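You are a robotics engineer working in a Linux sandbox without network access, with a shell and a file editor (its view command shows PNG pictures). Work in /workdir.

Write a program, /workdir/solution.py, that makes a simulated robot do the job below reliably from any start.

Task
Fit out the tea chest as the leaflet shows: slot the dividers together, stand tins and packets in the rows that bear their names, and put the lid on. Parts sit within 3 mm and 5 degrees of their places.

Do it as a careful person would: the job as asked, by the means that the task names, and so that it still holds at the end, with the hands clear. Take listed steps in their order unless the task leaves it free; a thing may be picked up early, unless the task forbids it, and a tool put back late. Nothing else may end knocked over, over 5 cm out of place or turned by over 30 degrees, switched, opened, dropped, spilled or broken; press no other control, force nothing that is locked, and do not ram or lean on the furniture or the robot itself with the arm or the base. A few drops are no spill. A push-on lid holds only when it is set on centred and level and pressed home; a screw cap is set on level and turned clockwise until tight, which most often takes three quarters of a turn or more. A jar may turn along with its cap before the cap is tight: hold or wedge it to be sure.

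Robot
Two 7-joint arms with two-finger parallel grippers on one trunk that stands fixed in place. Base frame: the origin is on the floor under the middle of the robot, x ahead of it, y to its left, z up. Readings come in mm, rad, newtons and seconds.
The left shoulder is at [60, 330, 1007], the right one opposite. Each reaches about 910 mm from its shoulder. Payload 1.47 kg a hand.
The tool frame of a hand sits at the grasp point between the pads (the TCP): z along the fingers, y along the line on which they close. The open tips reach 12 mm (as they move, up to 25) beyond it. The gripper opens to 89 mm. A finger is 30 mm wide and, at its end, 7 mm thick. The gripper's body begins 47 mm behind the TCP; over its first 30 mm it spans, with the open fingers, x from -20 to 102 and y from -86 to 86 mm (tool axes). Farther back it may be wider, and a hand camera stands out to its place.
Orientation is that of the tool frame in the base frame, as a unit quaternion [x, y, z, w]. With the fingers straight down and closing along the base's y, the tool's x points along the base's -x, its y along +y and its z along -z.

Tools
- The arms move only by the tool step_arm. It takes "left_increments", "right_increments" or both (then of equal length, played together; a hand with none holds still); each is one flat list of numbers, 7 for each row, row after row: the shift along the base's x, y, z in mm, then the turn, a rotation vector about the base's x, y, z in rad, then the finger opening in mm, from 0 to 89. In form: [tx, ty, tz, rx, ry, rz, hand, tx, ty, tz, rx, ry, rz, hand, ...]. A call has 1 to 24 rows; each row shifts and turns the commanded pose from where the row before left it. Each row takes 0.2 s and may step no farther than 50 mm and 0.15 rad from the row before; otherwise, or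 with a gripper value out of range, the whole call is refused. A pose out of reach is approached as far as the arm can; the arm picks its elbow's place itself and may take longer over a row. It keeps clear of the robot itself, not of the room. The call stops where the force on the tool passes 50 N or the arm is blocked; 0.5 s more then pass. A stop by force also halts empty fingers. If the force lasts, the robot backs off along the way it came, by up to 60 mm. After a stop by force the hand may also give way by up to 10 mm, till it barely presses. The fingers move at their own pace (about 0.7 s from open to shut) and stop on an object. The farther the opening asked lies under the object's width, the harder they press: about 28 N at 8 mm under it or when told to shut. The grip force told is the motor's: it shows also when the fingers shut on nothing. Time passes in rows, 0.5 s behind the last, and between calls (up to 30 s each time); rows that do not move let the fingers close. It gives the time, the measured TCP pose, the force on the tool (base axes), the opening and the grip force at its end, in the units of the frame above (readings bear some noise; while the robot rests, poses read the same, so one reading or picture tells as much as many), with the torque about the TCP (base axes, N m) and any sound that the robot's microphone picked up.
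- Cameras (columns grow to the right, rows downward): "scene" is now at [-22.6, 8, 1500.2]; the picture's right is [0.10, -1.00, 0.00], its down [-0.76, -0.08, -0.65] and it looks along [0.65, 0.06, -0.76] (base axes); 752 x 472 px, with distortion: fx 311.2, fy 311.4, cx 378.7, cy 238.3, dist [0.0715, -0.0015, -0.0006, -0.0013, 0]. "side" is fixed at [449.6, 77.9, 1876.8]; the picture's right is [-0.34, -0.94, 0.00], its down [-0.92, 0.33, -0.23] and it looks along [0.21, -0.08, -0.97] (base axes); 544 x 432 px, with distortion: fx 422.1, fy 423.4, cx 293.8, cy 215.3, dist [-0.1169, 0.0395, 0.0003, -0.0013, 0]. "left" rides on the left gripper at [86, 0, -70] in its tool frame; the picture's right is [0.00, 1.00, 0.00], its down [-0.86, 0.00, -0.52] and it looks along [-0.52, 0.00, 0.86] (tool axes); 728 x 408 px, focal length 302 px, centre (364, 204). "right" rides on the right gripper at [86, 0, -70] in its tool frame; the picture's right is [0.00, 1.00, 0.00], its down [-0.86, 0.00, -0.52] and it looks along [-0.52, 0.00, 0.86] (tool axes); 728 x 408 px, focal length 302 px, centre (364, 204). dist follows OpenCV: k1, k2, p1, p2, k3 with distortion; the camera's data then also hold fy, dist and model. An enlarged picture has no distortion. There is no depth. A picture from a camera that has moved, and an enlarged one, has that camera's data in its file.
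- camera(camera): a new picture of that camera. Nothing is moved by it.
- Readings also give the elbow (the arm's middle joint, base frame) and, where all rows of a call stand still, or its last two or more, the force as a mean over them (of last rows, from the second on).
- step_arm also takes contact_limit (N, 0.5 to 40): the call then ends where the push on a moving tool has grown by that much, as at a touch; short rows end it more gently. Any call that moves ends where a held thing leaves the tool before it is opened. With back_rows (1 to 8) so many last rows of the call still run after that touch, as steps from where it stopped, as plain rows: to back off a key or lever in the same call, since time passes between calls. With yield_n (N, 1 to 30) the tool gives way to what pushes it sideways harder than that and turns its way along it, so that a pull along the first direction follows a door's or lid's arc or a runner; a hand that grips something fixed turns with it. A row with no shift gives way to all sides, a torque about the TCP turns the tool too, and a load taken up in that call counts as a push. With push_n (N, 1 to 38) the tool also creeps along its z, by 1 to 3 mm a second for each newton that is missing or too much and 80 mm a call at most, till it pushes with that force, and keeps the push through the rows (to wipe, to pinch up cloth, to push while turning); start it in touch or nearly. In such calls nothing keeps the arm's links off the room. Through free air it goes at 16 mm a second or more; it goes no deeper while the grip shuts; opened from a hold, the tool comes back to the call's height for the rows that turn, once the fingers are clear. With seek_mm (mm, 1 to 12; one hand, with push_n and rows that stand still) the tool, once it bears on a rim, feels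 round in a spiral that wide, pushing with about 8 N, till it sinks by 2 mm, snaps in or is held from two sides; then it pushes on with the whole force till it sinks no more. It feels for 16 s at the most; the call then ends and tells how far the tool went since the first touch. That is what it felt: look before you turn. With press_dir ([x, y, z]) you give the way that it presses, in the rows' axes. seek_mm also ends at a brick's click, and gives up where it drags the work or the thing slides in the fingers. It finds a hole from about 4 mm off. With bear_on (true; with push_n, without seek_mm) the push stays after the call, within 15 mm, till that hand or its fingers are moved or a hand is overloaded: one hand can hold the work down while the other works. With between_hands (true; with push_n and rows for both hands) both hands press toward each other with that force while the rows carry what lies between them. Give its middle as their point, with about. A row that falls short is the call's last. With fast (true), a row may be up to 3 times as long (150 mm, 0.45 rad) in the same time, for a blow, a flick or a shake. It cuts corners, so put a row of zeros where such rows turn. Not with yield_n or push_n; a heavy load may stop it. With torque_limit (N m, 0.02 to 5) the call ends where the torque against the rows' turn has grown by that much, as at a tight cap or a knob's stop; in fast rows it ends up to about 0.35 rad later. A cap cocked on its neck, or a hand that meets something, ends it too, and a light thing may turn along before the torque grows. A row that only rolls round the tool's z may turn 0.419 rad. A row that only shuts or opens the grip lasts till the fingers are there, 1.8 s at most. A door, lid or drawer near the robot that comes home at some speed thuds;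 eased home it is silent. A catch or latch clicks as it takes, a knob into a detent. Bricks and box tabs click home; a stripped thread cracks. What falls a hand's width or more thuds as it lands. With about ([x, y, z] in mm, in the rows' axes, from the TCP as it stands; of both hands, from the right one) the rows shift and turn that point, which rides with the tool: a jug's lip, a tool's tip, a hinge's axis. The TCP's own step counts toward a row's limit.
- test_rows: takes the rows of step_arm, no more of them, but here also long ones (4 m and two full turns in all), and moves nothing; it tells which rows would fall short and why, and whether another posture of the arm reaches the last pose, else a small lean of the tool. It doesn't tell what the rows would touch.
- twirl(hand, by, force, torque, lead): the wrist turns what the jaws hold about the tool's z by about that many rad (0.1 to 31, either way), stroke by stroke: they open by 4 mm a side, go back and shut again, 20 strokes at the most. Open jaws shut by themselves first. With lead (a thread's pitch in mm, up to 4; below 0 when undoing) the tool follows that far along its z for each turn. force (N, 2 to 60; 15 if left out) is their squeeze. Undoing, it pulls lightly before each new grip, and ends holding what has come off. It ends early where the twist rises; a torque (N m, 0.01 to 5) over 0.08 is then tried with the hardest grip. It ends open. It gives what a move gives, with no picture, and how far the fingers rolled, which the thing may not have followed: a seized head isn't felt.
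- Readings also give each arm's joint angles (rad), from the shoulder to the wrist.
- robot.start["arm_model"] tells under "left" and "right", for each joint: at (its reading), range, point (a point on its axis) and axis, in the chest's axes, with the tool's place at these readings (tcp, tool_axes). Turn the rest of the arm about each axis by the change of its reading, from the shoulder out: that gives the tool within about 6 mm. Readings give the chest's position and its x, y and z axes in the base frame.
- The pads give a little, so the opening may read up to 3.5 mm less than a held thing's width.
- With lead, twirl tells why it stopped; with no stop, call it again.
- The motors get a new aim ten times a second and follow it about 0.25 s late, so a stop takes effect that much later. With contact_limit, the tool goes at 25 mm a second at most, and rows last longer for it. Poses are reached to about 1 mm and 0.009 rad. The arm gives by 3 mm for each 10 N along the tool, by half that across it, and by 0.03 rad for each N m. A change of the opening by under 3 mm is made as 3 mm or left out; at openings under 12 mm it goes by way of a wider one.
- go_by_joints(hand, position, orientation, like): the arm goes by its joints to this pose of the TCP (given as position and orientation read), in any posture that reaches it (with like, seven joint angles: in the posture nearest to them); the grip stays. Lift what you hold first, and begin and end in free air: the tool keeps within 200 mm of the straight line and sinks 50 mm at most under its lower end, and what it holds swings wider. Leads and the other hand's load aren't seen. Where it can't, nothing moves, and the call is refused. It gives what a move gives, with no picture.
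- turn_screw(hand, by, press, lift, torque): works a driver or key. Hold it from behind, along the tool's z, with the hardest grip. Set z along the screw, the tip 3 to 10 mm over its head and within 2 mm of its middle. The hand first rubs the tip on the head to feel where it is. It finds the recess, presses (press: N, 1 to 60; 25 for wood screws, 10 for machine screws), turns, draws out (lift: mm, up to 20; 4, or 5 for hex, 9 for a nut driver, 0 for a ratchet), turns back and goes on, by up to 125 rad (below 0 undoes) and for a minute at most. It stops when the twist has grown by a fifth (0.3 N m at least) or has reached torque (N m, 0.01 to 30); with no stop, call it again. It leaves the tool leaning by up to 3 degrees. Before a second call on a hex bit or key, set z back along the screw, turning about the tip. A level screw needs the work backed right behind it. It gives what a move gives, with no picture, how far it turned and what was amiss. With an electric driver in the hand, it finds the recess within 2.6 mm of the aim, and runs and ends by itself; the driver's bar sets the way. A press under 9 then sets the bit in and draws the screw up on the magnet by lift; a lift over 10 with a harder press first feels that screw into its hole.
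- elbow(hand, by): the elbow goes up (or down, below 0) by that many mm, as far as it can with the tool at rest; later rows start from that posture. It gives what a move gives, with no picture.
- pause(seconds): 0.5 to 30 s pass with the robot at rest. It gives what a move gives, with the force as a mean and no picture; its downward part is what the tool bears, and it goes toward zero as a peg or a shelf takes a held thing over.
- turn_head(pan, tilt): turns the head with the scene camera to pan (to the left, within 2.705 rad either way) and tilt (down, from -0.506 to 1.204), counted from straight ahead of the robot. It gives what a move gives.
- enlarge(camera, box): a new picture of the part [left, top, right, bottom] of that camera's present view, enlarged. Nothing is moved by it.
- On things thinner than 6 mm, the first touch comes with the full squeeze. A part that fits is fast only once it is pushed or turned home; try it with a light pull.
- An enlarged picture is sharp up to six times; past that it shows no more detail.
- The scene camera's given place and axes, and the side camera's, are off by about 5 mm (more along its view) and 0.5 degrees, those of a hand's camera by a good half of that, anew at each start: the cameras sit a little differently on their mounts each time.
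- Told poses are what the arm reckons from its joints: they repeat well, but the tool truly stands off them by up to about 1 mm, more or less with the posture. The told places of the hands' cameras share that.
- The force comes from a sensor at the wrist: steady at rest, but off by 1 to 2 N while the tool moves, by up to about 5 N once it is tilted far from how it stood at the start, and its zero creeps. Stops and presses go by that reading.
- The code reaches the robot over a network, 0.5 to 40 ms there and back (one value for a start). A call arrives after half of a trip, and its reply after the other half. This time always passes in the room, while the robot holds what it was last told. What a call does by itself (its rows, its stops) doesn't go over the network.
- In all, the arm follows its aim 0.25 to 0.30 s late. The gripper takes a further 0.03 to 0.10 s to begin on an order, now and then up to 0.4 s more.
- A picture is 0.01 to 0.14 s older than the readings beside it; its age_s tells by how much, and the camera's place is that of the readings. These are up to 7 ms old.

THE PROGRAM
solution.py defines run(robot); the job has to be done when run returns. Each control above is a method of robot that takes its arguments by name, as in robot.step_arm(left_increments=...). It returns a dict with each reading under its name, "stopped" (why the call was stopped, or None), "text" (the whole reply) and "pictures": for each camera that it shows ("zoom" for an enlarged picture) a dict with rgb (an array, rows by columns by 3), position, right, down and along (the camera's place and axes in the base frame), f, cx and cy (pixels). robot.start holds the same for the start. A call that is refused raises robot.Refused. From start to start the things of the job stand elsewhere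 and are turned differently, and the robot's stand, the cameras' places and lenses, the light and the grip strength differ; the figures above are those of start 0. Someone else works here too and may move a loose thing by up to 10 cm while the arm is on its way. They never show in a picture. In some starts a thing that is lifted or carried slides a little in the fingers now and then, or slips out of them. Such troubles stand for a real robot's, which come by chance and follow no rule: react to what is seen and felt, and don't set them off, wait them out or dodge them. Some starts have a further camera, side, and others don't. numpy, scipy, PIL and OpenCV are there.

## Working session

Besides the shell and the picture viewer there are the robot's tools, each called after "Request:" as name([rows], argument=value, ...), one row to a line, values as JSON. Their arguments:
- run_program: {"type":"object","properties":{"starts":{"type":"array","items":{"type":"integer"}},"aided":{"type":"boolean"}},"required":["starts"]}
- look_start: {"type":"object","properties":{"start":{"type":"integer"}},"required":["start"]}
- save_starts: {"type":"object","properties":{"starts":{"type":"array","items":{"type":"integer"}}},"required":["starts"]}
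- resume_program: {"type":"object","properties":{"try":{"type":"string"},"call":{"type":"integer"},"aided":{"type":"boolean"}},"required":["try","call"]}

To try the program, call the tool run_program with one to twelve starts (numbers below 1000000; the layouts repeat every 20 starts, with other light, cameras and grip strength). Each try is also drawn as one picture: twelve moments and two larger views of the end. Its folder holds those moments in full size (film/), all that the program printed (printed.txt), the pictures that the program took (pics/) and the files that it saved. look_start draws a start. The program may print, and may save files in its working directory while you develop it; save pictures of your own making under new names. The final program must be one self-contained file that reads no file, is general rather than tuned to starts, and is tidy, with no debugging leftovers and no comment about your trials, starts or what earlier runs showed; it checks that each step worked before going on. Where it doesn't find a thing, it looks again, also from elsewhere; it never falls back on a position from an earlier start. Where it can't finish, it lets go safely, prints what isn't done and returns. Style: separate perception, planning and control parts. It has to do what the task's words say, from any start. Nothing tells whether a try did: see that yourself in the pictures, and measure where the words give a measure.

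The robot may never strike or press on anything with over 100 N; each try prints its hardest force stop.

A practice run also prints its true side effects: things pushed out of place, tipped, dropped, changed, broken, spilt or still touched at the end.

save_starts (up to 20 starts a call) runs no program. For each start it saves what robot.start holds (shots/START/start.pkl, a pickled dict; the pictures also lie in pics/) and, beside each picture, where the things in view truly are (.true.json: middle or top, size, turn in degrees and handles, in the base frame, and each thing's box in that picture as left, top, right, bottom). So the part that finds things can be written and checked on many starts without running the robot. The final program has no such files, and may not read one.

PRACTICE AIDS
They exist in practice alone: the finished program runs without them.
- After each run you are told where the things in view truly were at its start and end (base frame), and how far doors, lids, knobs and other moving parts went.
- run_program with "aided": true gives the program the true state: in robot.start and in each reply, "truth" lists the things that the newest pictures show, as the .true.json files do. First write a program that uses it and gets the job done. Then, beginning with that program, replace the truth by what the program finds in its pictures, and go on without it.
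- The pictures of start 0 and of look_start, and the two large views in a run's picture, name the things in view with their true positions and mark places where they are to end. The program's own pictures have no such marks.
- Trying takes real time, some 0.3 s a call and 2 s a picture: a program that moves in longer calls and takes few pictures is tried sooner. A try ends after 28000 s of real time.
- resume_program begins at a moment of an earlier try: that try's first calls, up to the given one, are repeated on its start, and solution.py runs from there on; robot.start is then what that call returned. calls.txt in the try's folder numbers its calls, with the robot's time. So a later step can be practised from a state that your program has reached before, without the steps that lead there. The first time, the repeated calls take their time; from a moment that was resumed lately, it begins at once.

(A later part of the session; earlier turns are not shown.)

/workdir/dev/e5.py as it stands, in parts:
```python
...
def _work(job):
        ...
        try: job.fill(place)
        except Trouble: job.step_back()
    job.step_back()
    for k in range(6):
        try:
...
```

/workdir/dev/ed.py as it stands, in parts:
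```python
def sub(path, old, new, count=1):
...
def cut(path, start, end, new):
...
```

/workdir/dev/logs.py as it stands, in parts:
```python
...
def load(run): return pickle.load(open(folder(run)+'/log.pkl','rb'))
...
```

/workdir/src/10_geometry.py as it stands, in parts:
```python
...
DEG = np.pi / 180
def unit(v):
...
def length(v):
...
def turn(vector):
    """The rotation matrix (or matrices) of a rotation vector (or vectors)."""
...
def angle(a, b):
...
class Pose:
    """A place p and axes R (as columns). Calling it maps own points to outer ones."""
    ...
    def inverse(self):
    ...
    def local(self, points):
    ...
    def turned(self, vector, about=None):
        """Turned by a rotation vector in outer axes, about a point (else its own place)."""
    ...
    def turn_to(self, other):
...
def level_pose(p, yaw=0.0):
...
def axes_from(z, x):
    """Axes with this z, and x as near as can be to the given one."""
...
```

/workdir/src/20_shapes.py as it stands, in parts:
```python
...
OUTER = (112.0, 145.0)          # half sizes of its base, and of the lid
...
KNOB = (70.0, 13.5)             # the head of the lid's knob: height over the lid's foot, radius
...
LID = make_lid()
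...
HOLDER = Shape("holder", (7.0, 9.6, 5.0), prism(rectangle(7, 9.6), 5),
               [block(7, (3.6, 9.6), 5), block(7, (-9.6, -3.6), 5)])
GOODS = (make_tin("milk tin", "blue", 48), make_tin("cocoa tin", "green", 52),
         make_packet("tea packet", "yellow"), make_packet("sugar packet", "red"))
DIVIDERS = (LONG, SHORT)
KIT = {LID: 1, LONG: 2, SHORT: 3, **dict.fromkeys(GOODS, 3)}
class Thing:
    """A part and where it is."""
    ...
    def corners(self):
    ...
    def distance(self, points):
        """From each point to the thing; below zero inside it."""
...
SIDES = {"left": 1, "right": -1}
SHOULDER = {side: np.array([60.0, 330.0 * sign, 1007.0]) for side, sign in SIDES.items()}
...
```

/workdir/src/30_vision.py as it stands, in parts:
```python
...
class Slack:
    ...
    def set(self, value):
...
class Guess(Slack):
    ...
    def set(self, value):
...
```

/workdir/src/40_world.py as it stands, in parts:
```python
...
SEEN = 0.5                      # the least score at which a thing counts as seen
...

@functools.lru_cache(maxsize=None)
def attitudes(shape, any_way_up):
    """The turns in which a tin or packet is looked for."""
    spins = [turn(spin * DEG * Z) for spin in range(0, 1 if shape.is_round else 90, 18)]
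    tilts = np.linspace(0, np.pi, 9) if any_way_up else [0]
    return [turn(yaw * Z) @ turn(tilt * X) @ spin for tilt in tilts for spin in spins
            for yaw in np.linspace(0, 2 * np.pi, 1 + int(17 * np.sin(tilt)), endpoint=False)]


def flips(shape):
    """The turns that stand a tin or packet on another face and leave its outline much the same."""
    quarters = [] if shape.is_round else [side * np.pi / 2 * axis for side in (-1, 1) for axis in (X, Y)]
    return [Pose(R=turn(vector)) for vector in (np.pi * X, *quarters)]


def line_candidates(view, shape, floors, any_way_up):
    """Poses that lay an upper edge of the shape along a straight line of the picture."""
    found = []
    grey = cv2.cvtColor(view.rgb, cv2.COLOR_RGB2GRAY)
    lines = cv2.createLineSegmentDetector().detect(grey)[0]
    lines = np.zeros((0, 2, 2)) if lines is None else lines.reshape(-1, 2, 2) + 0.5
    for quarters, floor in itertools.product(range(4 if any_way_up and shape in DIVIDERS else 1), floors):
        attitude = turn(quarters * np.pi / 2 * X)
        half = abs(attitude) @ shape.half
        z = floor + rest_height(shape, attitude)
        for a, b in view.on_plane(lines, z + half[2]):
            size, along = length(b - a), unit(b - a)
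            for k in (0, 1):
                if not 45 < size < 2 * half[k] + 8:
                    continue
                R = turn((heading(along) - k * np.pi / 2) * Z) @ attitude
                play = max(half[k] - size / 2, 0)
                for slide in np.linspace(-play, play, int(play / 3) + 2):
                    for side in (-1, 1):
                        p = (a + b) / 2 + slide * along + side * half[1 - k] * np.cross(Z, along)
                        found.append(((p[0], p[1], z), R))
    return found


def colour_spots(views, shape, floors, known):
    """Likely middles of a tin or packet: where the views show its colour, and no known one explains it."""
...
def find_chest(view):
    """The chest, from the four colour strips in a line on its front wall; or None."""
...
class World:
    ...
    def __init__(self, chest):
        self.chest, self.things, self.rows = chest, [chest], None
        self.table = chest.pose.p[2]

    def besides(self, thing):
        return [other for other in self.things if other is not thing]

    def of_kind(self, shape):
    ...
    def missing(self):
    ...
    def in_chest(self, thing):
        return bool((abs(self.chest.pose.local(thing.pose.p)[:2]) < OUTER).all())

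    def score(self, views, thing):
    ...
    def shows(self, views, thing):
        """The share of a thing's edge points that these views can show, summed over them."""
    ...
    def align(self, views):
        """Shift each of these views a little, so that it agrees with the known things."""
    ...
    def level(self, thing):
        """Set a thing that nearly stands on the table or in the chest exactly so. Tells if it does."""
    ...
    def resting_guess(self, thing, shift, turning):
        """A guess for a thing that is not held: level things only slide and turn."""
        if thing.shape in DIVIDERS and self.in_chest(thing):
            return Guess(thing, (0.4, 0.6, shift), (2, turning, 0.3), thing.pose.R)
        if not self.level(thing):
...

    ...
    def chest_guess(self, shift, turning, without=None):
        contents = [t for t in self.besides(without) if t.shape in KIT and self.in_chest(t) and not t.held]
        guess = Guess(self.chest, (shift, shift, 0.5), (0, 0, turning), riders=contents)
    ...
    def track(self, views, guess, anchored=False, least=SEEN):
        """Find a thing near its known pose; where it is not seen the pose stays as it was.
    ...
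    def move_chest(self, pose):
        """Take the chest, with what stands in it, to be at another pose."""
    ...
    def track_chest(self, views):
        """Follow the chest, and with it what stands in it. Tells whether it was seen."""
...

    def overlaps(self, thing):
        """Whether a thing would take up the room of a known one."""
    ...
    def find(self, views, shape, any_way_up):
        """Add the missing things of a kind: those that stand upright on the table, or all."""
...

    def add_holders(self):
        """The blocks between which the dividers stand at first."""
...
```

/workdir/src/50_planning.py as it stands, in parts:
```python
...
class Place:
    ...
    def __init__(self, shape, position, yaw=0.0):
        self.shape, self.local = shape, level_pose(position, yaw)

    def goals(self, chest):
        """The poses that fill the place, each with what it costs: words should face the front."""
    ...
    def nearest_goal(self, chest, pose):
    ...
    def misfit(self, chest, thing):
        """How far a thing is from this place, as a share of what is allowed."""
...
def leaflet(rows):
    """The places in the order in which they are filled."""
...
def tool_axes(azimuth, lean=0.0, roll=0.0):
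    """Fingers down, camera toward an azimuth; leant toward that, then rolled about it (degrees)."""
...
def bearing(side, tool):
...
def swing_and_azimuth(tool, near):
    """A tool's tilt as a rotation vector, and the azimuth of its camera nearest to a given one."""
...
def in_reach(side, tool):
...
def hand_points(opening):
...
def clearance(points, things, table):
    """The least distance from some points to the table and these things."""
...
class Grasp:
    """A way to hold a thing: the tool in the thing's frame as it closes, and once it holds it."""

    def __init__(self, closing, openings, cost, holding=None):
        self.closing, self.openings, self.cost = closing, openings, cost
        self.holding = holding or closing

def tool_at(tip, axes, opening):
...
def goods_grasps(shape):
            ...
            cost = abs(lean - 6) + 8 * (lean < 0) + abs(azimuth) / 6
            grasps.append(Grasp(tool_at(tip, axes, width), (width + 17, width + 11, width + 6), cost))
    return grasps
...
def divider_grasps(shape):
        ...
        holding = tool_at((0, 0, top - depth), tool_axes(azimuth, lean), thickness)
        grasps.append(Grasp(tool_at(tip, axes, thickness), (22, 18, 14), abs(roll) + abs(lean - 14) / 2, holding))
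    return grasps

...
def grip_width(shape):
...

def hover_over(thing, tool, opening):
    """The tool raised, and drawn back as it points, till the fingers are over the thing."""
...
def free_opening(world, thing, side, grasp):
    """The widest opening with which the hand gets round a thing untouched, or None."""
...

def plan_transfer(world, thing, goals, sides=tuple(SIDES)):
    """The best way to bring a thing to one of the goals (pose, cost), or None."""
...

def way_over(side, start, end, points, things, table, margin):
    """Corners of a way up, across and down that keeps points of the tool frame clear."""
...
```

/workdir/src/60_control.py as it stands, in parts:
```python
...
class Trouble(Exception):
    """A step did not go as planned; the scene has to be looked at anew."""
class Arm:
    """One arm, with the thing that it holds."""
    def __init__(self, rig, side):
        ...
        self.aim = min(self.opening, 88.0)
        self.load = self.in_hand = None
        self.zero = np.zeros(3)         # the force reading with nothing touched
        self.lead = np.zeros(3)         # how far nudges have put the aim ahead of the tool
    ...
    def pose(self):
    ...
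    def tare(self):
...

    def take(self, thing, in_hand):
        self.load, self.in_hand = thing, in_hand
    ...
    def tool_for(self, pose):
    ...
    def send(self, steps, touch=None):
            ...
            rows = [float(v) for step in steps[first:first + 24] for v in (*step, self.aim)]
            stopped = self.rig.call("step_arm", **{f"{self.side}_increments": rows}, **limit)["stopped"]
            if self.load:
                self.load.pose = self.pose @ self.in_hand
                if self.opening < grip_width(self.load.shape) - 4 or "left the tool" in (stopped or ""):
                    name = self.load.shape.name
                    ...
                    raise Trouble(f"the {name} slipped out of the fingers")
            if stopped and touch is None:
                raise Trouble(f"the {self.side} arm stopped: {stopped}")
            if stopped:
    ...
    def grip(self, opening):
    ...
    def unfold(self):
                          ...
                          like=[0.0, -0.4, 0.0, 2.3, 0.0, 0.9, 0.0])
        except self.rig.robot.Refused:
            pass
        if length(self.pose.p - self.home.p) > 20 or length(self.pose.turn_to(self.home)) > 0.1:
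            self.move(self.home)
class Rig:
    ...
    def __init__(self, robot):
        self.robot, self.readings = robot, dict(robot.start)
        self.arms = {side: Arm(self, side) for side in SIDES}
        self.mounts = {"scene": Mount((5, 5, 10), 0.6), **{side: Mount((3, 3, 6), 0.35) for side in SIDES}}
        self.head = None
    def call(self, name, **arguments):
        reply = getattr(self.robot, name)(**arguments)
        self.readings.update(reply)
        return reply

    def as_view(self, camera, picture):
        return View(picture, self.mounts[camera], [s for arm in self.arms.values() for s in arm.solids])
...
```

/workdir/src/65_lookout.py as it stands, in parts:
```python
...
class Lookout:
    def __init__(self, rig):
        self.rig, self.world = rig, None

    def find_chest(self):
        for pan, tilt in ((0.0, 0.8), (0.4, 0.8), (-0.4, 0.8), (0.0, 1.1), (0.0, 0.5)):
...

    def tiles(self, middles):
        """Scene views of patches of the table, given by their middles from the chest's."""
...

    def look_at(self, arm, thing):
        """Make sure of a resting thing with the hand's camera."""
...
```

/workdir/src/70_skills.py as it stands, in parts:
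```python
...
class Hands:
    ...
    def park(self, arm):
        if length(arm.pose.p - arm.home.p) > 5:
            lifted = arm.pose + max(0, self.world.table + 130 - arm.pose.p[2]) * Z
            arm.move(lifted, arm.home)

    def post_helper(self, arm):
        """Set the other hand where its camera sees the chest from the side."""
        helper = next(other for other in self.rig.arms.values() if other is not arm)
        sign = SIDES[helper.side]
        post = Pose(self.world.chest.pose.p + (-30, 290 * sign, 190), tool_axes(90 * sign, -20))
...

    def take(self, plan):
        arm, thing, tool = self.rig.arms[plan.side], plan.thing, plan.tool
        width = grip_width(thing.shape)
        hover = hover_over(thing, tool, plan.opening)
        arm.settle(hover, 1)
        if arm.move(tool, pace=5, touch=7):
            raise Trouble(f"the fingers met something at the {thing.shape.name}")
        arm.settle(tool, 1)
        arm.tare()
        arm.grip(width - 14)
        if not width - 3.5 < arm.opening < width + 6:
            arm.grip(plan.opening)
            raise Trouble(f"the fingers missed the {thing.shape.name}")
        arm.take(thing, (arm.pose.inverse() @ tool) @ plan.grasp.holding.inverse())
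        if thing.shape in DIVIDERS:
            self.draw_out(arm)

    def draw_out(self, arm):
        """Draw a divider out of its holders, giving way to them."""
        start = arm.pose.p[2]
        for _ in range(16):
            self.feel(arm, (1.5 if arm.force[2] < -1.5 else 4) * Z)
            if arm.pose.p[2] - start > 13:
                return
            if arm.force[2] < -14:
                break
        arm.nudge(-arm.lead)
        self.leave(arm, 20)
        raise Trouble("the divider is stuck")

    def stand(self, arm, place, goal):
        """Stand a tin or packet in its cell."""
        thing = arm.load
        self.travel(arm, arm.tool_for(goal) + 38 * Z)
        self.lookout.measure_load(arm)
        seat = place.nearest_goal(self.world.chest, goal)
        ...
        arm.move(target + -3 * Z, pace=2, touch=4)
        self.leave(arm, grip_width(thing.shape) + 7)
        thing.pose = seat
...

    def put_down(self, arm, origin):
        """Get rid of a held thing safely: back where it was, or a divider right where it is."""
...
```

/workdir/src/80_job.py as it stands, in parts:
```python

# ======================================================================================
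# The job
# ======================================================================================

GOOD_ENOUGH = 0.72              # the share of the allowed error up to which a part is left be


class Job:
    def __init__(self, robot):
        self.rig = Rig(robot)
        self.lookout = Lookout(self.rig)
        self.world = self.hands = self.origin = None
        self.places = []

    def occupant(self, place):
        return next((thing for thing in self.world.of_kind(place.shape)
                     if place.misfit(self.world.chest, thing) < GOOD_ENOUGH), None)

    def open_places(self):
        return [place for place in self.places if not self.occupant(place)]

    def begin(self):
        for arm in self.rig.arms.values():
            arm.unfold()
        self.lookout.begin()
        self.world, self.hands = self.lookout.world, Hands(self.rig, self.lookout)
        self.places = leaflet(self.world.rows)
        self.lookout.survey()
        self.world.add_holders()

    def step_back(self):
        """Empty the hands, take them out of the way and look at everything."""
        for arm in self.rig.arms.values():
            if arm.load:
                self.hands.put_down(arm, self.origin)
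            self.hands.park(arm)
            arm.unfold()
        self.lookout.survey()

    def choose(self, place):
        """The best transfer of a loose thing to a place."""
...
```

```bash
cd /workdir; cat dev/margins.py; cat dev/logs.py; cat dev/t1.py | head -70; cat rs; cat dev/ed.py; python3 - <<'E'
import sys; sys.path.insert(0,'dev'); sys.path.insert(0,'.')
import pickle, numpy as np
from scipy.spatial.transform import Rotation
for run in ['012_start1','012_start102','012_start103','013_start109','013_start110']:
    L=pickle.load(open(f'runs/{run}/log.pkl','rb')); out=[]
    for i,(n,k,r) in enumerate(L):
        if isinstance(r,dict) and 'left_position' in r:
            for s,sg in (('left',1),('right',-1)):
                R=Rotation.from_quat(r[s+'_orientation']).as_matrix(); o=np.array(r[s+'_position'])-(60,330*sg,1007); a=o@R[:,2]
                out.append((round(np.hypot(a-246.8,np.linalg.norm(o-a*R[:,2])-76)),r[s+'_joint angles'][3],i,s))
    print(run,sorted(out)[::-1][:40:5])
E
```

```text
import sys,glob,re,numpy as np
res={}
for f in sorted(glob.glob('/workdir/runs/'+sys.argv[1]+'*')):
    sv=False
    for l in open(f+'/notes.txt'):
        if 'SURVEYED' in l: sv=False
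        elif 'SURVEY' in l: sv=True
        m=re.match(r'\[(\d+)\]\s+track (.{3,6}?) +n(\d) ([\d.]+)',l)
        if m and not sv: res.setdefault((m[2],m[3]),[]).append((float(m[4]),f.split('start')[-1]+':'+m[1]))
for k,x in sorted(res.items()): print(k,len(x),'med',np.median([a for a,b in x]),sorted(x)[:7])
import pickle,cv2,numpy as np,glob
def folder(run): return sorted(glob.glob(f'/workdir/runs/{run}*'),key=len)[0]
def load(run): return pickle.load(open(folder(run)+'/log.pkl','rb'))
class Shots:
    """call index -> (call index, camera, picture, readings)"""
    def __init__(s,run):
        s.log=load(run); s.at={}; st={}
        files=sorted((f for f in glob.glob(folder(run)+'/pics/*.png') if '/000_' not in f),key=lambda f:int(f.split('/')[-1].split('_')[0]))
        files=files[max(0,len(files)-sum(l[0] in('camera','enlarge') for l in s.log)):]
        for i,(n,kw,r) in enumerate(s.log):
            if isinstance(r,str): continue
            st.update({k:v for k,v in r.items() if k!='pictures'})
            if n in('camera','enlarge'):
                p=r['pictures']; k=len(s.at); s.at[i]=(kw['camera'],p.get('zoom') or p[kw['camera']],dict(st),files[k] if k<len(files) else None)
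    def __getitem__(s,i):
        c,p,st,f=s.at[i]; return i,c,dict(p,rgb=cv2.imread(f)[:,:,::-1].copy()),st
def sheet(ims,cols,name='v/a.png',w=None):
    h0,w0=ims[0].shape[:2]
    if w: h0,w0=int(h0*w/w0),w
    ims=[cv2.resize(i,(w0,h0),interpolation=cv2.INTER_AREA) for i in ims]
    while len(ims)%cols: ims.append(ims[0]*0)
    cv2.imwrite('/workdir/'+name,np.vstack([np.hstack(ims[i:i+cols]) for i in range(0,len(ims),cols)])[:,:,::-1])
import sys,time; sys.path.insert(0,'/workdir/dev')
from logs import *
import glob
exec(''.join(open(f).read() for f in sorted(glob.glob('/workdir/src/*.py'))))
np.set_printoptions(precision=2,suppress=True,linewidth=170)
def tool(st,h): return Pose(st[h+'_position'],Rotation.from_quat(st[h+'_orientation']).as_matrix())
def mkview(s,mounts):
    i,c,p,st=s
    return View(p,mounts[c],sum((arm_solids(h,tool(st,h),st[h+'_opening'],np.array(st[h+'_elbow'])) for h in SIDES),[]))
def overlay(v,things,allthings=None,scale=1,robot=False):
    im=cv2.resize(v.rgb,None,fx=scale,fy=scale,interpolation=cv2.INTER_CUBIC)
    if robot:
        m=np.isfinite(v.depth_map([]))[:v.size[1],:v.size[0]]; m=cv2.resize(m.astype(np.uint8),None,fx=scale,fy=scale)>0; im[m]=im[m]//2+np.uint8([0,0,100])
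    for t in things:
        r=edge_residuals(v,t,allthings or things,1.0)
        if r is None: continue
        for u,w in zip(v.project(r[0]),r[3]): cv2.circle(im,tuple(((u*scale-.5)*16).astype(int)),12,(0,255,0) if w>0 else (255,0,255),-1,cv2.LINE_AA,4)
    return im
def pp(p): return f'{p.p} r {turn_of(p.R)/DEG}'
SHAPES={s.name:s for s in (CHEST,HOLDER,*KIT)}
def restore(state):
    mounts={'scene':Mount(6,.6),'left':Mount(3,.35),'right':Mount(3,.35)}
    for k,g in state.get('gains',{}).items(): mounts[k].gains=np.float32(g)
    for k in mounts: mounts[k].value=state['mounts'][k]
    things=[]
    for n,p,R,h,*rest in state['things']:
        things.append(Thing(SHAPES[n],Pose(p,R))); things[-1].held=h; things[-1].seated=bool(rest and rest[0])
    W=World(things[0]); W.things=things; W.table=state.get('table',W.table); W.rows=GOODS
    return W,mounts
#!/usr/bin/env python3
# rs RUN CALL [python run after restoring]: build solution.py so that it goes on from that call's world state
import sys,os; sys.path.insert(0,'/workdir/dev')
from logs import *
os.system('/workdir/mk'); log=load(sys.argv[1]); c=int(sys.argv[2]); rd={}; st=None
for n,k,r in log[:c+1]:
    if isinstance(r,str): continue
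    st=r.get('state',st); rd.update({k:(v.tolist() if hasattr(v,'tolist') else v) for k,v in r.items() if k.startswith(('left_','right_'))})
st=dict(things=[(t[0],t[1].tolist(),t[2].tolist(),t[3],len(t)>4 and t[4]) for t in st['things']],mounts={k:v.tolist() for k,v in st['mounts'].items()},table=float(st['table']),gains=st.get('gains',{}))
s=open('/workdir/solution.py').read().replace('_RESUME = None',f'_RESUME = {(st,rd)!r}\n_THEN = {(sys.argv[3] if len(sys.argv)>3 else "")!r}')
open('/workdir/solution.py','w').write(s)
def sub(path, old, new, count=1):
    p='/workdir/src/'+path; import glob; p=glob.glob(p+'*')[0]; s=open(p).read()
    assert s.count(old)>=1, ('missing', old[:70]); assert count!=1 or s.count(old)==1, ('many', old[:70])
    open(p,'w').write(s.replace(old,new))
def cut(path, start, end, new):
    import glob; p=glob.glob('/workdir/src/'+path+'*')[0]; s=open(p).read()
    a=s.index(start); b=s.index(end,a) if end else len(s); open(p,'w').write(s[:a]+new+s[b:])
012_start1 [(637, 0.764, 352, 'right'), (636, 0.794, 256, 'left'), (636, 0.78, 350, 'right'), (636, 0.763, 279, 'right'), (635, 0.798, 317, 'right'), (635, 0.78, 79, 'left'), (634, 0.812, 31, 'left'), (634, 0.803, 83, 'left')]
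012_start102 [(642, 0.672, 360, 'right'), (639, 0.724, 361, 'right'), (637, 0.752, 293, 'right'), (637, 0.744, 85, 'left'), (636, 0.771, 320, 'right'), (635, 0.81, 268, 'left'), (635, 0.791, 30, 'left'), (634, 0.817, 403, 'right')]
012_start103 [(641, 0.698, 358, 'right'), (639, 0.731, 311, 'right'), (638, 0.754, 355, 'right'), (637, 0.745, 285, 'right'), (636, 0.785, 31, 'left'), (636, 0.764, 283, 'right'), (635, 0.799, 351, 'right'), (635, 0.773, 83, 'left')]
013_start109 [(649, 0.401, 306, 'right'), (636, 0.771, 80, 'left'), (635, 0.794, 32, 'left'), (634, 0.806, 31, 'left'), (632, 0.836, 37, 'left'), (619, 0.972, 75, 'left'), (604, 1.148, 98, 'left'), (603, 1.152, 99, 'left')]
013_start110 [(649, 0.457, 267, 'right'), (648, 0.469, 315, 'right'), (637, 0.764, 78, 'left'), (636, 0.764, 76, 'left'), (635, 0.789, 31, 'left'), (634, 0.799, 33, 'left'), (629, 0.902, 312, 'right'), (618, 0.988, 71, 'left')]
```

```bash
cd /workdir; python3 - <<'E'
import pickle,glob,re,collections
C=collections.Counter(); ex={}
for f in sorted(glob.glob('runs/*/log.pkl')):
    try: L=pickle.load(open(f,'rb'))
    except Exception as e: continue
    for i,(n,k,r) in enumerate(L):
        if isinstance(r,str): lines=[r]
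        else: lines=[x for x in r.get('text','').split('\n') if not x.startswith(('left_','right_','chest','head','time_s'))]
        for x in lines:
            key=re.sub(r'-?[\d.]+','#',x)[:130]; key=key.replace('left','S').replace('right','S'); C[key]+=1; ex.setdefault(key,[]).append((f.split('/')[1],i))
for k,c in C.most_common(40): print(c,k,ex[k][-2:])
E
```

```text
Traceback (most recent call last):
  File "<stdin>", line 6, in <module>
ValueError: too many values to unpack (expected 3)
```

```bash
cd /workdir; python3 - <<'E'
import pickle,glob,re,collections
C=collections.Counter(); ex={}
for f in sorted(glob.glob('runs/*/log.pkl')):
    try: L=pickle.load(open(f,'rb'))
    except Exception as e: continue
    for i,l in enumerate(L):
        if len(l)!=3: continue
        r=l[2]
        if isinstance(r,str): lines=[r]
        elif not isinstance(r,dict): continue
        else: lines=[x for x in r.get('text','').split('\n') if not x.startswith(('left_','right_','chest','head','time_s'))]
        for x in lines:
            key=re.sub(r'-?[\d.]+','#',x)[:130]; key=key.replace('left','S').replace('right','S'); C[key]+=1; ex.setdefault(key,[]).append((f.split('/')[1],i))
for k,c in C.most_common(40): print(c,k,ex[k][-2:])
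E
```

```text
5948 S joints allow a turn about the tool's z of: [#, #] [('013_start110', 316), ('013_start110', 317)]
988 taken [('013_start110', 306), ('013_start110', 309)]
755 # times; it has an f, cx and cy of its own [('013_start110', 296), ('013_start110', 297)]
94 stopped in row # (S hand): the force on the tool changed by as much as was asked; the commanded pose now lies on the row's lin [('013_start108', 344), ('013_start108', 443)]
47 stopped in row # (S hand): the force on the tool changed by as much as was asked; the commanded pose now lies on the row's line [('013_start109', 10), ('013_start110', 10)]
11 S hand out of reach, approached as far as the arm can: row # (row #: the arm is stretched; short by # mm and # rad) [('013_start110', 314), ('013_start110', 316)]
7 stopped in row # (S hand): the held thing S the tool; the commanded pose is now the measured one [('013_start109', 131), ('013_start110', 172)]
3 heard: thud [('013_start109', 257), ('013_start109', 280)]
1 S hand would fall short: row #, # (row #: the arm is stretched; short by # mm and # rad; no clear posture reaches the last pose [('006_start21', 10)]
1 every row is in reach [('006_start21', 11)]
```

```bash
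cd /workdir; cp -r src src_bak1; python3 - <<'E'
import sys; sys.path.insert(0,'dev')
from ed import *

# ---------------- world ----------------
sub('40', '''        self.table = chest.pose.p[2]

    def besides''', '''        self.table = chest.pose.p[2]
        self.homes = []                 # the things as they stood at first
        self.misses = []                # tool poses at which a grasp has failed

    def besides''')
sub('40', '''        return bool((abs(self.chest.pose.local(thing.pose.p)[:2]) < OUTER).all())
''', '''        return bool((abs(self.chest.pose.local(thing.pose.p)[:2]) < OUTER).all()) and not thing.held

    def astray(self, thing):
        """Whether a thing is anywhere but upright on the table."""
        return self.in_chest(thing) or not self.level(thing)

    def uncovered(self):
        return any(not self.astray(lid) for lid in self.of_kind(LID))

    def forget(self, thing):
        self.things = self.besides(thing)
''')
sub('40', '''        if thing.shape in DIVIDERS and self.in_chest(thing):
            return Guess''', '''        if thing.shape in DIVIDERS and self.in_chest(thing) and thing.pose.z[2] > 0.98:
            return Guess''')
sub('40', "if t.shape in KIT and self.in_chest(t) and not t.held]", "if t.shape in KIT and self.in_chest(t)]")
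sub('40', '''    def overlaps(self, thing):''', '''    def confirm(self, views, thing):
        """Check a thing against new views, and forget it if it has moved much or is gone."""
        known = thing.pose
        if self.shows(views, thing) < 0.2:
            return
        score = self.track(views, self.resting_guess(thing, 2, 1))
        moved = length(thing.pose.p - known.p)
        if score < SEEN or moved > 5:
            self.forget(thing)
        elif moved < 1.6 and length(known.turn_to(thing.pose)) < 2 * DEG:
            thing.pose = known

    def overlaps(self, thing):''')
cut('40', '    def add_holders', None, '''    def note_layout(self):
        """Remember where the parts stand at first, and add the blocks that hold the dividers."""
        self.homes = [Thing(t.shape, t.pose) for t in self.things if t.shape in KIT and not self.astray(t)]
        for home in [t for t in self.homes if t.shape in DIVIDERS]:
            x = home.shape.half[0] - 27
            self.things += [Thing(HOLDER, home.pose @ Pose((side * x, 0, -9))) for side in (-1, 1)]
''')

# ---------------- planning ----------------
sub('50', '''        self.shape, self.local = shape, level_pose(position, yaw)
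''', '''        self.shape, self.local = shape, level_pose(position, yaw)
        self.attempts = 0
''')
sub('50', '''    def __init__(self, closing, openings, cost, holding=None):
        self.closing, self.openings, self.cost = closing, openings, cost
''', '''    def __init__(self, closing, width, gaps, cost, holding=None):
        self.closing, self.width, self.cost = closing, width, cost
        self.openings = [round(width + gap) for gap in gaps]
''')
sub('50', "Grasp(tool_at(tip, axes, width), (width + 17, width + 11, width + 6), cost)", "Grasp(tool_at(tip, axes, width), width, (17, 11, 6), cost)")
sub('50', '''        grasps.append(Grasp(tool_at(tip, axes, thickness), (22, 18, 14), abs(roll) + abs(lean - 14) / 2, holding))
''', '''        cost = abs(roll) + abs(lean - 14) / 2
        grasps.append(Grasp(tool_at(tip, axes, thickness), thickness, (16, 12, 8), cost, holding))
''')
cut('50', '''@functools.lru_cache(maxsize=None)
def lid_grasps''', 'def hover_over', '''@functools.lru_cache(maxsize=None)
def lid_grasps(_):
    """By the head of the knob."""
    width = 2 * KNOB[1]
    return [Grasp(tool_at((KNOB[0] - 12) * Z, tool_axes(azimuth, lean), width), width, (27,), abs(lean - 10))
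            for azimuth in range(-180, 180, 30) for lean in range(-20, 31, 5)]


def grasps_of(shape):
    return (goods_grasps if shape in GOODS else divider_grasps if shape in DIVIDERS else lid_grasps)(shape)


def all_round_grasps(thing):
    """Across any two opposite faces of a tin or packet, however it lies."""
    shape = thing.shape
    sides = [turn(azimuth * DEG * Z) for azimuth in range(0, 360, 20 if shape.is_round else 90)]
    ends = [turn(side * np.pi / 2 * X) for side in (-1, 1)]
    for frame, lean in itertools.product(sides + ends, range(0, 360, 9)):
        axes, by_ends = frame @ tool_axes(0, lean), abs(frame[2, 1]) > 0.5
        width = 2 * shape.half[2 if by_ends else 0]
        _, slant, pointing = (thing.pose.R @ axes)[2]
        for depth in (8, -2, -10) if pointing < -0.55 else ():
            # On a tin's round side the pads have to cover a part of the line where it is widest.
            if by_ends or not shape.is_round or (5 - depth) * abs(np.tan(lean * DEG)) < 12:
                cost = 40 * (1 + pointing) + 60 * abs(slant) + 8 - depth
                yield Grasp(tool_at(depth * axes[:, 2], axes, width), width, (17, 11, 6), cost)


def edge_grasps(shape):
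    """Across the width of a divider that lies flat, between its end and its slots."""
    half_length, half_thickness, half_width = shape.half
    for face, end, azimuth, lean, depth in itertools.product(
            (-1, 1), (-1, 1), (0, 180), range(-40, 41, 5), (-0.9, 3, 7)):
        frame = turn(face * np.pi / 2 * X)
        tip = frame @ (end * (half_length - 31), 0, 15 * abs(np.sin(lean * DEG)) - half_thickness - depth)
        yield Grasp(tool_at(tip, frame @ tool_axes(azimuth, lean), 2 * half_width), 2 * half_width,
                    (16, 10), 2 * abs(lean) - 3 * depth)


class Transfer:
    """A planned move of a thing: which arm, how it holds it, and where it takes it."""

    def __init__(self, thing, side, grasp, opening, goal, cost):
        self.thing, self.side, self.grasp, self.opening = thing, side, grasp, opening
        self.goal, self.cost = goal, cost
        self.place = None               # the place that the goal fills, if any

    @property
    def tool(self):
        return self.thing.pose @ self.grasp.closing


''')
cut('50', 'def plan_transfer', 'def way_over', '''def wrist_turn(side, tool):
    """How far the hand's camera is turned from the way the arm points."""
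    ahead = bearing(side, tool)
    return abs(swing_and_azimuth(tool, ahead)[1] - ahead)


def plan_transfer(world, thing, grasps, goals_for, sides=tuple(SIDES)):
    """The best way to bring a thing to a goal, or None. goals_for(side, grasp) lists (pose, cost)."""
    options = []
    for grasp, side in itertools.product(grasps, sides):
        tool = thing.pose @ grasp.closing
        if in_reach(side, tool):
            cost = grasp.cost + 2 * wrist_turn(side, tool)
            cost += 20 * (side != ("right" if thing.shape in GOODS else "left"))
            cost += 15 * sum(length(tool.p - miss.p) < 8 and length(tool.turn_to(miss)) < 10 * DEG
                             for miss in world.misses)
            options += [(cost + extra, side, grasp, goal) for goal, extra in goals_for(side, grasp)]
    openings, others = {}, world.besides(thing)
    for cost, side, grasp, goal in sorted(options, key=lambda option: option[0]):
        tool = goal @ grasp.holding
        if openings.get((side, grasp), 0) is None or not (in_reach(side, tool) and in_reach(side, tool + 60 * Z)):
            continue
        if (side, grasp) not in openings:
            openings[side, grasp] = free_opening(world, thing, side, grasp)
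        if openings[side, grasp] and clearance(tool(hand_points(grasp.openings[-1])), others, world.table) > 1.5:
            return Transfer(thing, side, grasp, openings[side, grasp], goal, cost)
    return None


def plan_placing(world, things, places, sides=tuple(SIDES)):
    """The best transfer of one of these things to one of these places, or None."""
    plans = []
    for thing, place in itertools.product(things, places):
        if thing.shape is not place.shape or (thing.shape in GOODS and thing.pose.z[2] < 0.8):
            continue
        loose = [other for other in world.besides(thing) if other.shape in KIT and not other.seated]
        if clearance(place.pose(world.chest)(thing.shape.core), loose, -np.inf) < 10:
            continue
        goals = [(goal, cost + 2 * length(thing.pose.turn_to(goal))) for goal, cost in place.goals(world.chest)]
        plan = plan_transfer(world, thing, grasps_of(thing.shape), lambda *_: goals, sides)
        if plan:
            plan.place = place
            plans.append(plan)
    return min(plans, key=lambda plan: plan.cost + length(plan.thing.pose.p - plan.goal.p) / 30, default=None)


def plan_righting(world, thing):
    """Set a tin or packet on a free spot: upright, or else lying with its top toward the arm."""
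    others = [other for other in world.besides(thing) if other.shape is not HOLDER]
    rooms = [(min(other.distance(home.pose.p[None])[0] for other in others), home.pose.p)
             for home in world.homes if home.shape in GOODS]
    spots = sorted(((p[0] / 20 - min(room, 70), *p[:2]) for room, p in rooms if room > 40))[:4]

    def goals_for(side, grasp):
        tool = grasp.holding
        first = Z if abs(tool.y[2]) < 0.5 else X
        for up in (sign * axis for sign in (-1, 1) for axis in (first, np.cross(tool.y, first))):
            if up[2] < -0.5 or up @ tool.z > -0.58:
                continue
            for azimuth, (spot_cost, x, y) in itertools.product(range(-120, 121, 30), spots):
                R = turn(azimuth * DEG * Z) @ axes_from(up, tool.x).T
                height = thing.shape.half[2 if up[2] > 0.5 else 0]
                goal = Pose((x, y, world.table + height), R)
                lying = 0 if up[2] > 0.5 else 150 + 60 * angle(goal.z, (SHOULDER[side] - goal.p) * (1, 1, 0))
                yield goal, lying + 40 * (1 + up @ tool.z) + abs(azimuth) / 15 + spot_cost / 3

    return plan_transfer(world, thing, all_round_grasps(thing), goals_for)


def plan_handing_over(world, thing):
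    """Take a fallen divider by its edges and hold it aslant, its top edge toward the other hand."""
    meeting = world.chest.pose.p + (-70, 0, 135)

    def goals_for(side, grasp):
        for yaw, half_turn in itertools.product((0, -25, 25), (0, np.pi)):
            goal = Pose(meeting, turn(yaw * DEG * Z) @ turn(SIDES[side] * np.pi / 4 * X) @ turn(half_turn * Z))
            yield goal, abs(yaw) / 3 + 8 * wrist_turn(side, goal @ grasp.holding)

    return plan_transfer(world, thing, edge_grasps(thing.shape), goals_for)


def plan_rescue(world, thing):
    """A transfer after which a thing that can't go to its place at once is better placed for it."""
    if thing.shape is not LID:
        return (plan_righting if thing.shape in GOODS else plan_handing_over)(world, thing)
    goals = [(home.pose @ level_pose((0, 0, 0), yaw), 0) for home in world.homes if home.shape is LID
             for yaw in (0, np.pi)]
    goals = [(goal, length(thing.pose.turn_to(goal)) * 20) for goal, _ in goals]
    return plan_transfer(world, thing, lid_grasps(LID), lambda *_: goals)


''')
sub('50', '''    goals = [(home.pose @ level_pose((0, 0, 0), yaw), 0) for home in world.homes if home.shape is LID
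             for yaw in (0, np.pi)]
    goals = [(goal, length(thing.pose.turn_to(goal)) * 20) for goal, _ in goals]
''', '''    poses = [home.pose.turned(yaw * Z) for home in world.homes if home.shape is LID for yaw in (0, np.pi)]
    goals = [(pose, 20 * length(thing.pose.turn_to(pose))) for pose in poses]
''')

# ---------------- control ----------------
sub('60', '''        self.load = self.in_hand = None
''', '''        self.load = self.in_hand = None # the thing that it holds, and its pose in the tool's frame
        self.width = self.origin = None # how wide that is between the fingers, and where it lay
''')
sub('60', '''            stopped = self.rig.call("step_arm", **{f"{self.side}_increments": rows}, **limit)["stopped"]
''', '''            reply = self.rig.call("step_arm", **{f"{self.side}_increments": rows}, **limit)
            stopped = reply["stopped"]
''')
sub('60', "self.opening < grip_width(self.load.shape) - 4", "self.opening < self.width - 4")
sub('60', '''            if stopped and touch is None:
''', '''            if "out of reach" in reply["text"]:
                raise Trouble(f"the {self.side} arm fell short")
            if stopped and touch is None:
''')
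sub('60', '''        except self.rig.robot.Refused:
            pass
''', '''        except Trouble:
            pass
''')
sub('60', '''        reply = getattr(self.robot, name)(**arguments)
''', '''        try:
            reply = getattr(self.robot, name)(**arguments)
        except self.robot.Refused as refusal:
            raise Trouble(f"{name} was refused: {refusal}") from None
''')
sub('60', '''        self.arms = {side: Arm(self, side) for side in SIDES}
''', '''        self.arms = {side: Arm(self, side) for side in SIDES}
''')
sub('60', '''    def as_view(self, camera''', '''    def other(self, arm):
        return next(other for other in self.arms.values() if other is not arm)

    def as_view(self, camera''')
s=open('src/60_control.py').read()
if not s.endswith('\n'): open('src/60_control.py','w').write(s+'\n')

# ---------------- lookout ----------------
cut('65', '    def tiles(', '    def look_at', '''    def tiles(self, *asides):
        """Scene views of patches of the table, so far to the left of the chest."""
        patch = np.array(list(itertools.product((-130, 180), (-165, 165), (0, 50))))
        return [self.rig.zoom("scene", self.world.chest.pose.p + aside * Y + patch) for aside in asides]

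    def views_from_above(self):
        """The table from the hands' cameras, from somewhere else each time."""
        views, ahead = [], next(self.aheads)
        for side, asides in (("left", (300, 60)), ("right", (-330, -120))):
            arm = self.rig.arms[side]
            for aside in asides:
                arm.move(Pose(self.world.chest.pose.p + (ahead, aside, 215), tool_axes(0, 30)))
                views.append(self.rig.view(side))
            arm.move(arm.home)
        self.world.align(views)
        return views

    def survey(self, first=False):
        """Check every known part against new pictures, and look for those that are missing."""
        world, views = self.world, self.tiles(0, 300, -300)
        uncovered = world.uncovered()
        if not world.track_chest(views) and uncovered:
            world.move_chest(self.find_chest().pose)
            views = self.tiles(0, 300, -300)
            world.track_chest(views)
        for thing in [t for t in world.things if t.shape in KIT and not t.seated]:
            if uncovered or not world.in_chest(thing):
                world.confirm(views, thing)
        for shape in KIT if first else ():
            world.find(views, shape, any_way_up=False)
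        if world.missing():
            views += self.views_from_above() + self.tiles(440, -440)
            for shape in KIT:
                world.find(views, shape, any_way_up=True)

''')
sub('65', '''        self.rig, self.world = rig, None
''', '''        self.rig, self.world = rig, None
        self.aheads = itertools.cycle((-10, 35, -70))
''')

# ---------------- skills ----------------
sub('70', '''            lifted = arm.pose + max(0, self.world.table + 130 - arm.pose.p[2]) * Z
            arm.move(lifted, arm.home)
''', '''            way = Z + 0.12 * unit((SHOULDER[arm.side] - arm.pose.p) * (1, 1, 0))
            arm.move(arm.pose + max(0, self.world.table + 130 - arm.pose.p[2]) * way, arm.home)
''')
sub('70', '''        helper = next(other for other in self.rig.arms.values() if other is not arm)
''', '''        helper = self.rig.other(arm)
''')
cut('70', '    def take(', '    def draw_out', '''    def take(self, plan):
        """Close the fingers on a thing. Gives the arm."""
        arm, thing, tool = self.rig.arms[plan.side], plan.thing, plan.tool
        arm.width, arm.origin = plan.grasp.width, thing.pose
        self.world.misses.append(tool)
        arm.settle(hover_over(thing, tool, plan.opening), 1)
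        if arm.move(tool, pace=5, touch=7):
            raise Trouble(f"the fingers met something at the {thing.shape.name}")
        arm.settle(tool, 1)
        arm.tare()
        arm.grip(arm.width - 14)
        if not arm.width - 3.5 < arm.opening < arm.width + 6:
            arm.grip(plan.opening)
            raise Trouble(f"the fingers missed the {thing.shape.name}")
        self.world.misses.remove(tool)
        arm.take(thing, (arm.pose.inverse() @ tool) @ plan.grasp.holding.inverse())
        return arm

    def hand_over(self, giver, goal, places):
        """Pass a divider to the other hand. Gives the transfer that takes it on to a place."""
        thing = giver.load
        self.travel(giver, giver.tool_for(goal))
        for _ in range(3):
            plan = plan_placing(self.world, [thing], places, [self.rig.other(giver).side])
            if not plan:
                raise Trouble(f"the other hand can't take the {thing.shape.name}")
            if self.approach(plan):
                break
        self.take(plan)
        giver.load = None
        giver.grip(giver.width + 16)
        giver.move(giver.pose + -35 * giver.pose.z, pace=12)
        return plan

''')
sub('70', "self.leave(arm, grip_width(thing.shape) + 7)", "self.leave(arm, arm.width + 7)")
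cut('70', '    def put_down', None, '''    def put_down(self, arm, goal=None):
        """Set the held thing down gently at a pose, or else right below the hand."""
        if goal:
            self.travel(arm, arm.tool_for(goal) + 14 * Z)
        arm.touch_down(arm.load.corners[:, 2].min() - self.world.table + 8)
        self.leave(arm, arm.width + 8)
''')

# ---------------- job ----------------
open('src/80_job.py','w').write('''
# ======================================================================================
# The job
# ======================================================================================

# The share of the allowed error up to which a part is left be, by the attempts at its place.
GOOD_ENOUGH = (0.65, 0.72, 0.8, 0.9, 1.0, 2.0)
MOST_STEPS = 100
MOST_TROUBLES = 6               # in a row


class Job:
    def __init__(self, robot):
        self.rig = Rig(robot)
        self.lookout = Lookout(self.rig)
        self.world = self.hands = None
        self.places = []
        self.in_doubt = None            # the thing at which a step has not come to its end

    def occupant(self, place, allowed=None):
        allowed = allowed or GOOD_ENOUGH[min(place.attempts, len(GOOD_ENOUGH) - 1)]
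        return next((thing for thing in self.world.of_kind(place.shape)
                     if not thing.held and place.misfit(self.world.chest, thing) < allowed), None)

    def due_places(self):
        """The open places of the leaflet's first unfinished step."""
        places = [place for place in self.places if not self.occupant(place)]
        return [place for place in places
                if place.shape is places[0].shape or {place.shape, places[0].shape} <= set(GOODS)]

    def loose_things(self):
        """The things that the due places are waiting for."""
        placed, wanted = [self.occupant(place) for place in self.places], [p.shape for p in self.due_places()]
        return [thing for thing in self.world.things if thing.shape in wanted and thing not in placed]

    def note_seated(self):
        for place in self.places:
            thing = self.occupant(place)
            if thing and thing.shape in DIVIDERS:
                thing.pose, thing.seated = place.nearest_goal(self.world.chest, thing.pose), True

    def begin(self):
        for arm in self.rig.arms.values():
            arm.unfold()
        self.lookout.begin()
        self.world, self.hands = self.lookout.world, Hands(self.rig, self.lookout)
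        self.places = leaflet(self.world.rows)
        self.lookout.survey(first=True)
        self.world.note_layout()

    def clear_hands(self):
        """Empty the hands and take them out of the way. Dividers can't go back into their holders."""
        for arm in self.rig.arms.values():
            if arm.load:
                origin, arm.origin = arm.origin, None
                self.hands.put_down(arm, None if arm.load.shape in DIVIDERS else origin)
            self.hands.park(arm)

    def step_back(self):
        self.clear_hands()
        for arm in self.rig.arms.values():
            arm.unfold()
        self.world.forget(self.in_doubt)
        self.in_doubt = None
        self.lookout.survey()

    def next_transfer(self):
        """Things that have gone astray come first, the uppermost of them; then the places in order."""
        world, places, loose = self.world, self.due_places(), self.loose_things()
        strays = sorted(filter(world.astray, loose), key=lambda thing: -thing.pose.p[2])
        standing = [thing for thing in loose if thing not in strays]
        plans = itertools.chain(
            ((thing.shape is not LID and plan_placing(world, [thing], places)) or plan_rescue(world, thing)
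             for thing in strays),
            (plan_placing(world, standing, [place]) for place in places),
            (plan_rescue(world, thing) for thing in standing if thing.shape in GOODS))
        plan = next(filter(None, plans), None)
        if not plan:
            raise Trouble(f"no {places[0].shape.name} is at hand")
        return plan

    def advance(self):
        """Choose a thing, make sure of it from near by, and move it."""
        for _ in range(4):
            plan = self.next_transfer()
            self.in_doubt = plan.thing
            if plan.thing.shape not in DIVIDERS or not plan.place:
                self.hands.park(self.rig.other(self.rig.arms[plan.side]))
            fits = self.hands.approach(plan)
            if plan.thing not in self.loose_things():
                break
            if fits:
                self.carry_out(plan)
                break
        self.in_doubt = None

    def carry_out(self, plan):
        thing, arm = plan.thing, self.hands.take(plan)
        if thing.shape in DIVIDERS:
            self.hands.draw_out(arm)
            if not plan.place:
                plan = self.hands.hand_over(arm, plan.goal, self.due_places())
        if plan.place:
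            skill = (self.hands.stand if thing.shape in GOODS else
                     self.hands.slot_in if thing.shape in DIVIDERS else self.hands.cover)
            skill(self.rig.arms[plan.side], plan.place, plan.goal)
            plan.place.attempts += 1
        else:
            self.hands.put_down(arm, plan.goal)
            thing.pose = plan.goal
            self.lookout.look_at(arm, thing)

    def work(self):
        """Step by step, with a look at everything after each trouble and before the lid goes on."""
        self.begin()
        surveyed, troubled, troubles = True, False, 0
        for _ in range(MOST_STEPS):
            self.note_seated()
            due = self.due_places()
            if not (due or troubled) or troubles >= MOST_TROUBLES:
                break
            try:
                if troubled or (due[0].shape is LID and not surveyed):
                    self.step_back()
                    surveyed, troubled = True, False
                else:
                    surveyed = False
                    self.advance()
                    troubles = 0
            except Trouble as trouble:
                print(f"Looking again: {trouble}.")
                troubled, troubles = True, troubles + 1
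        self.clear_hands()


def run(robot):
    job = Job(robot)
    try:
        job.work()
    except Trouble as trouble:
        print(f"Stopped: {trouble}.")
    left = [place.shape.name for place in job.places if not job.occupant(place, 1.0)]
    if job.places and not left:
        print("The tea chest is fitted out.")
    else:
        print(f"Not in place: {', '.join(left) or 'any of the parts'}.")
''')
E
grep -n "grip_width" src/*.py
```

```text
(no output)
```

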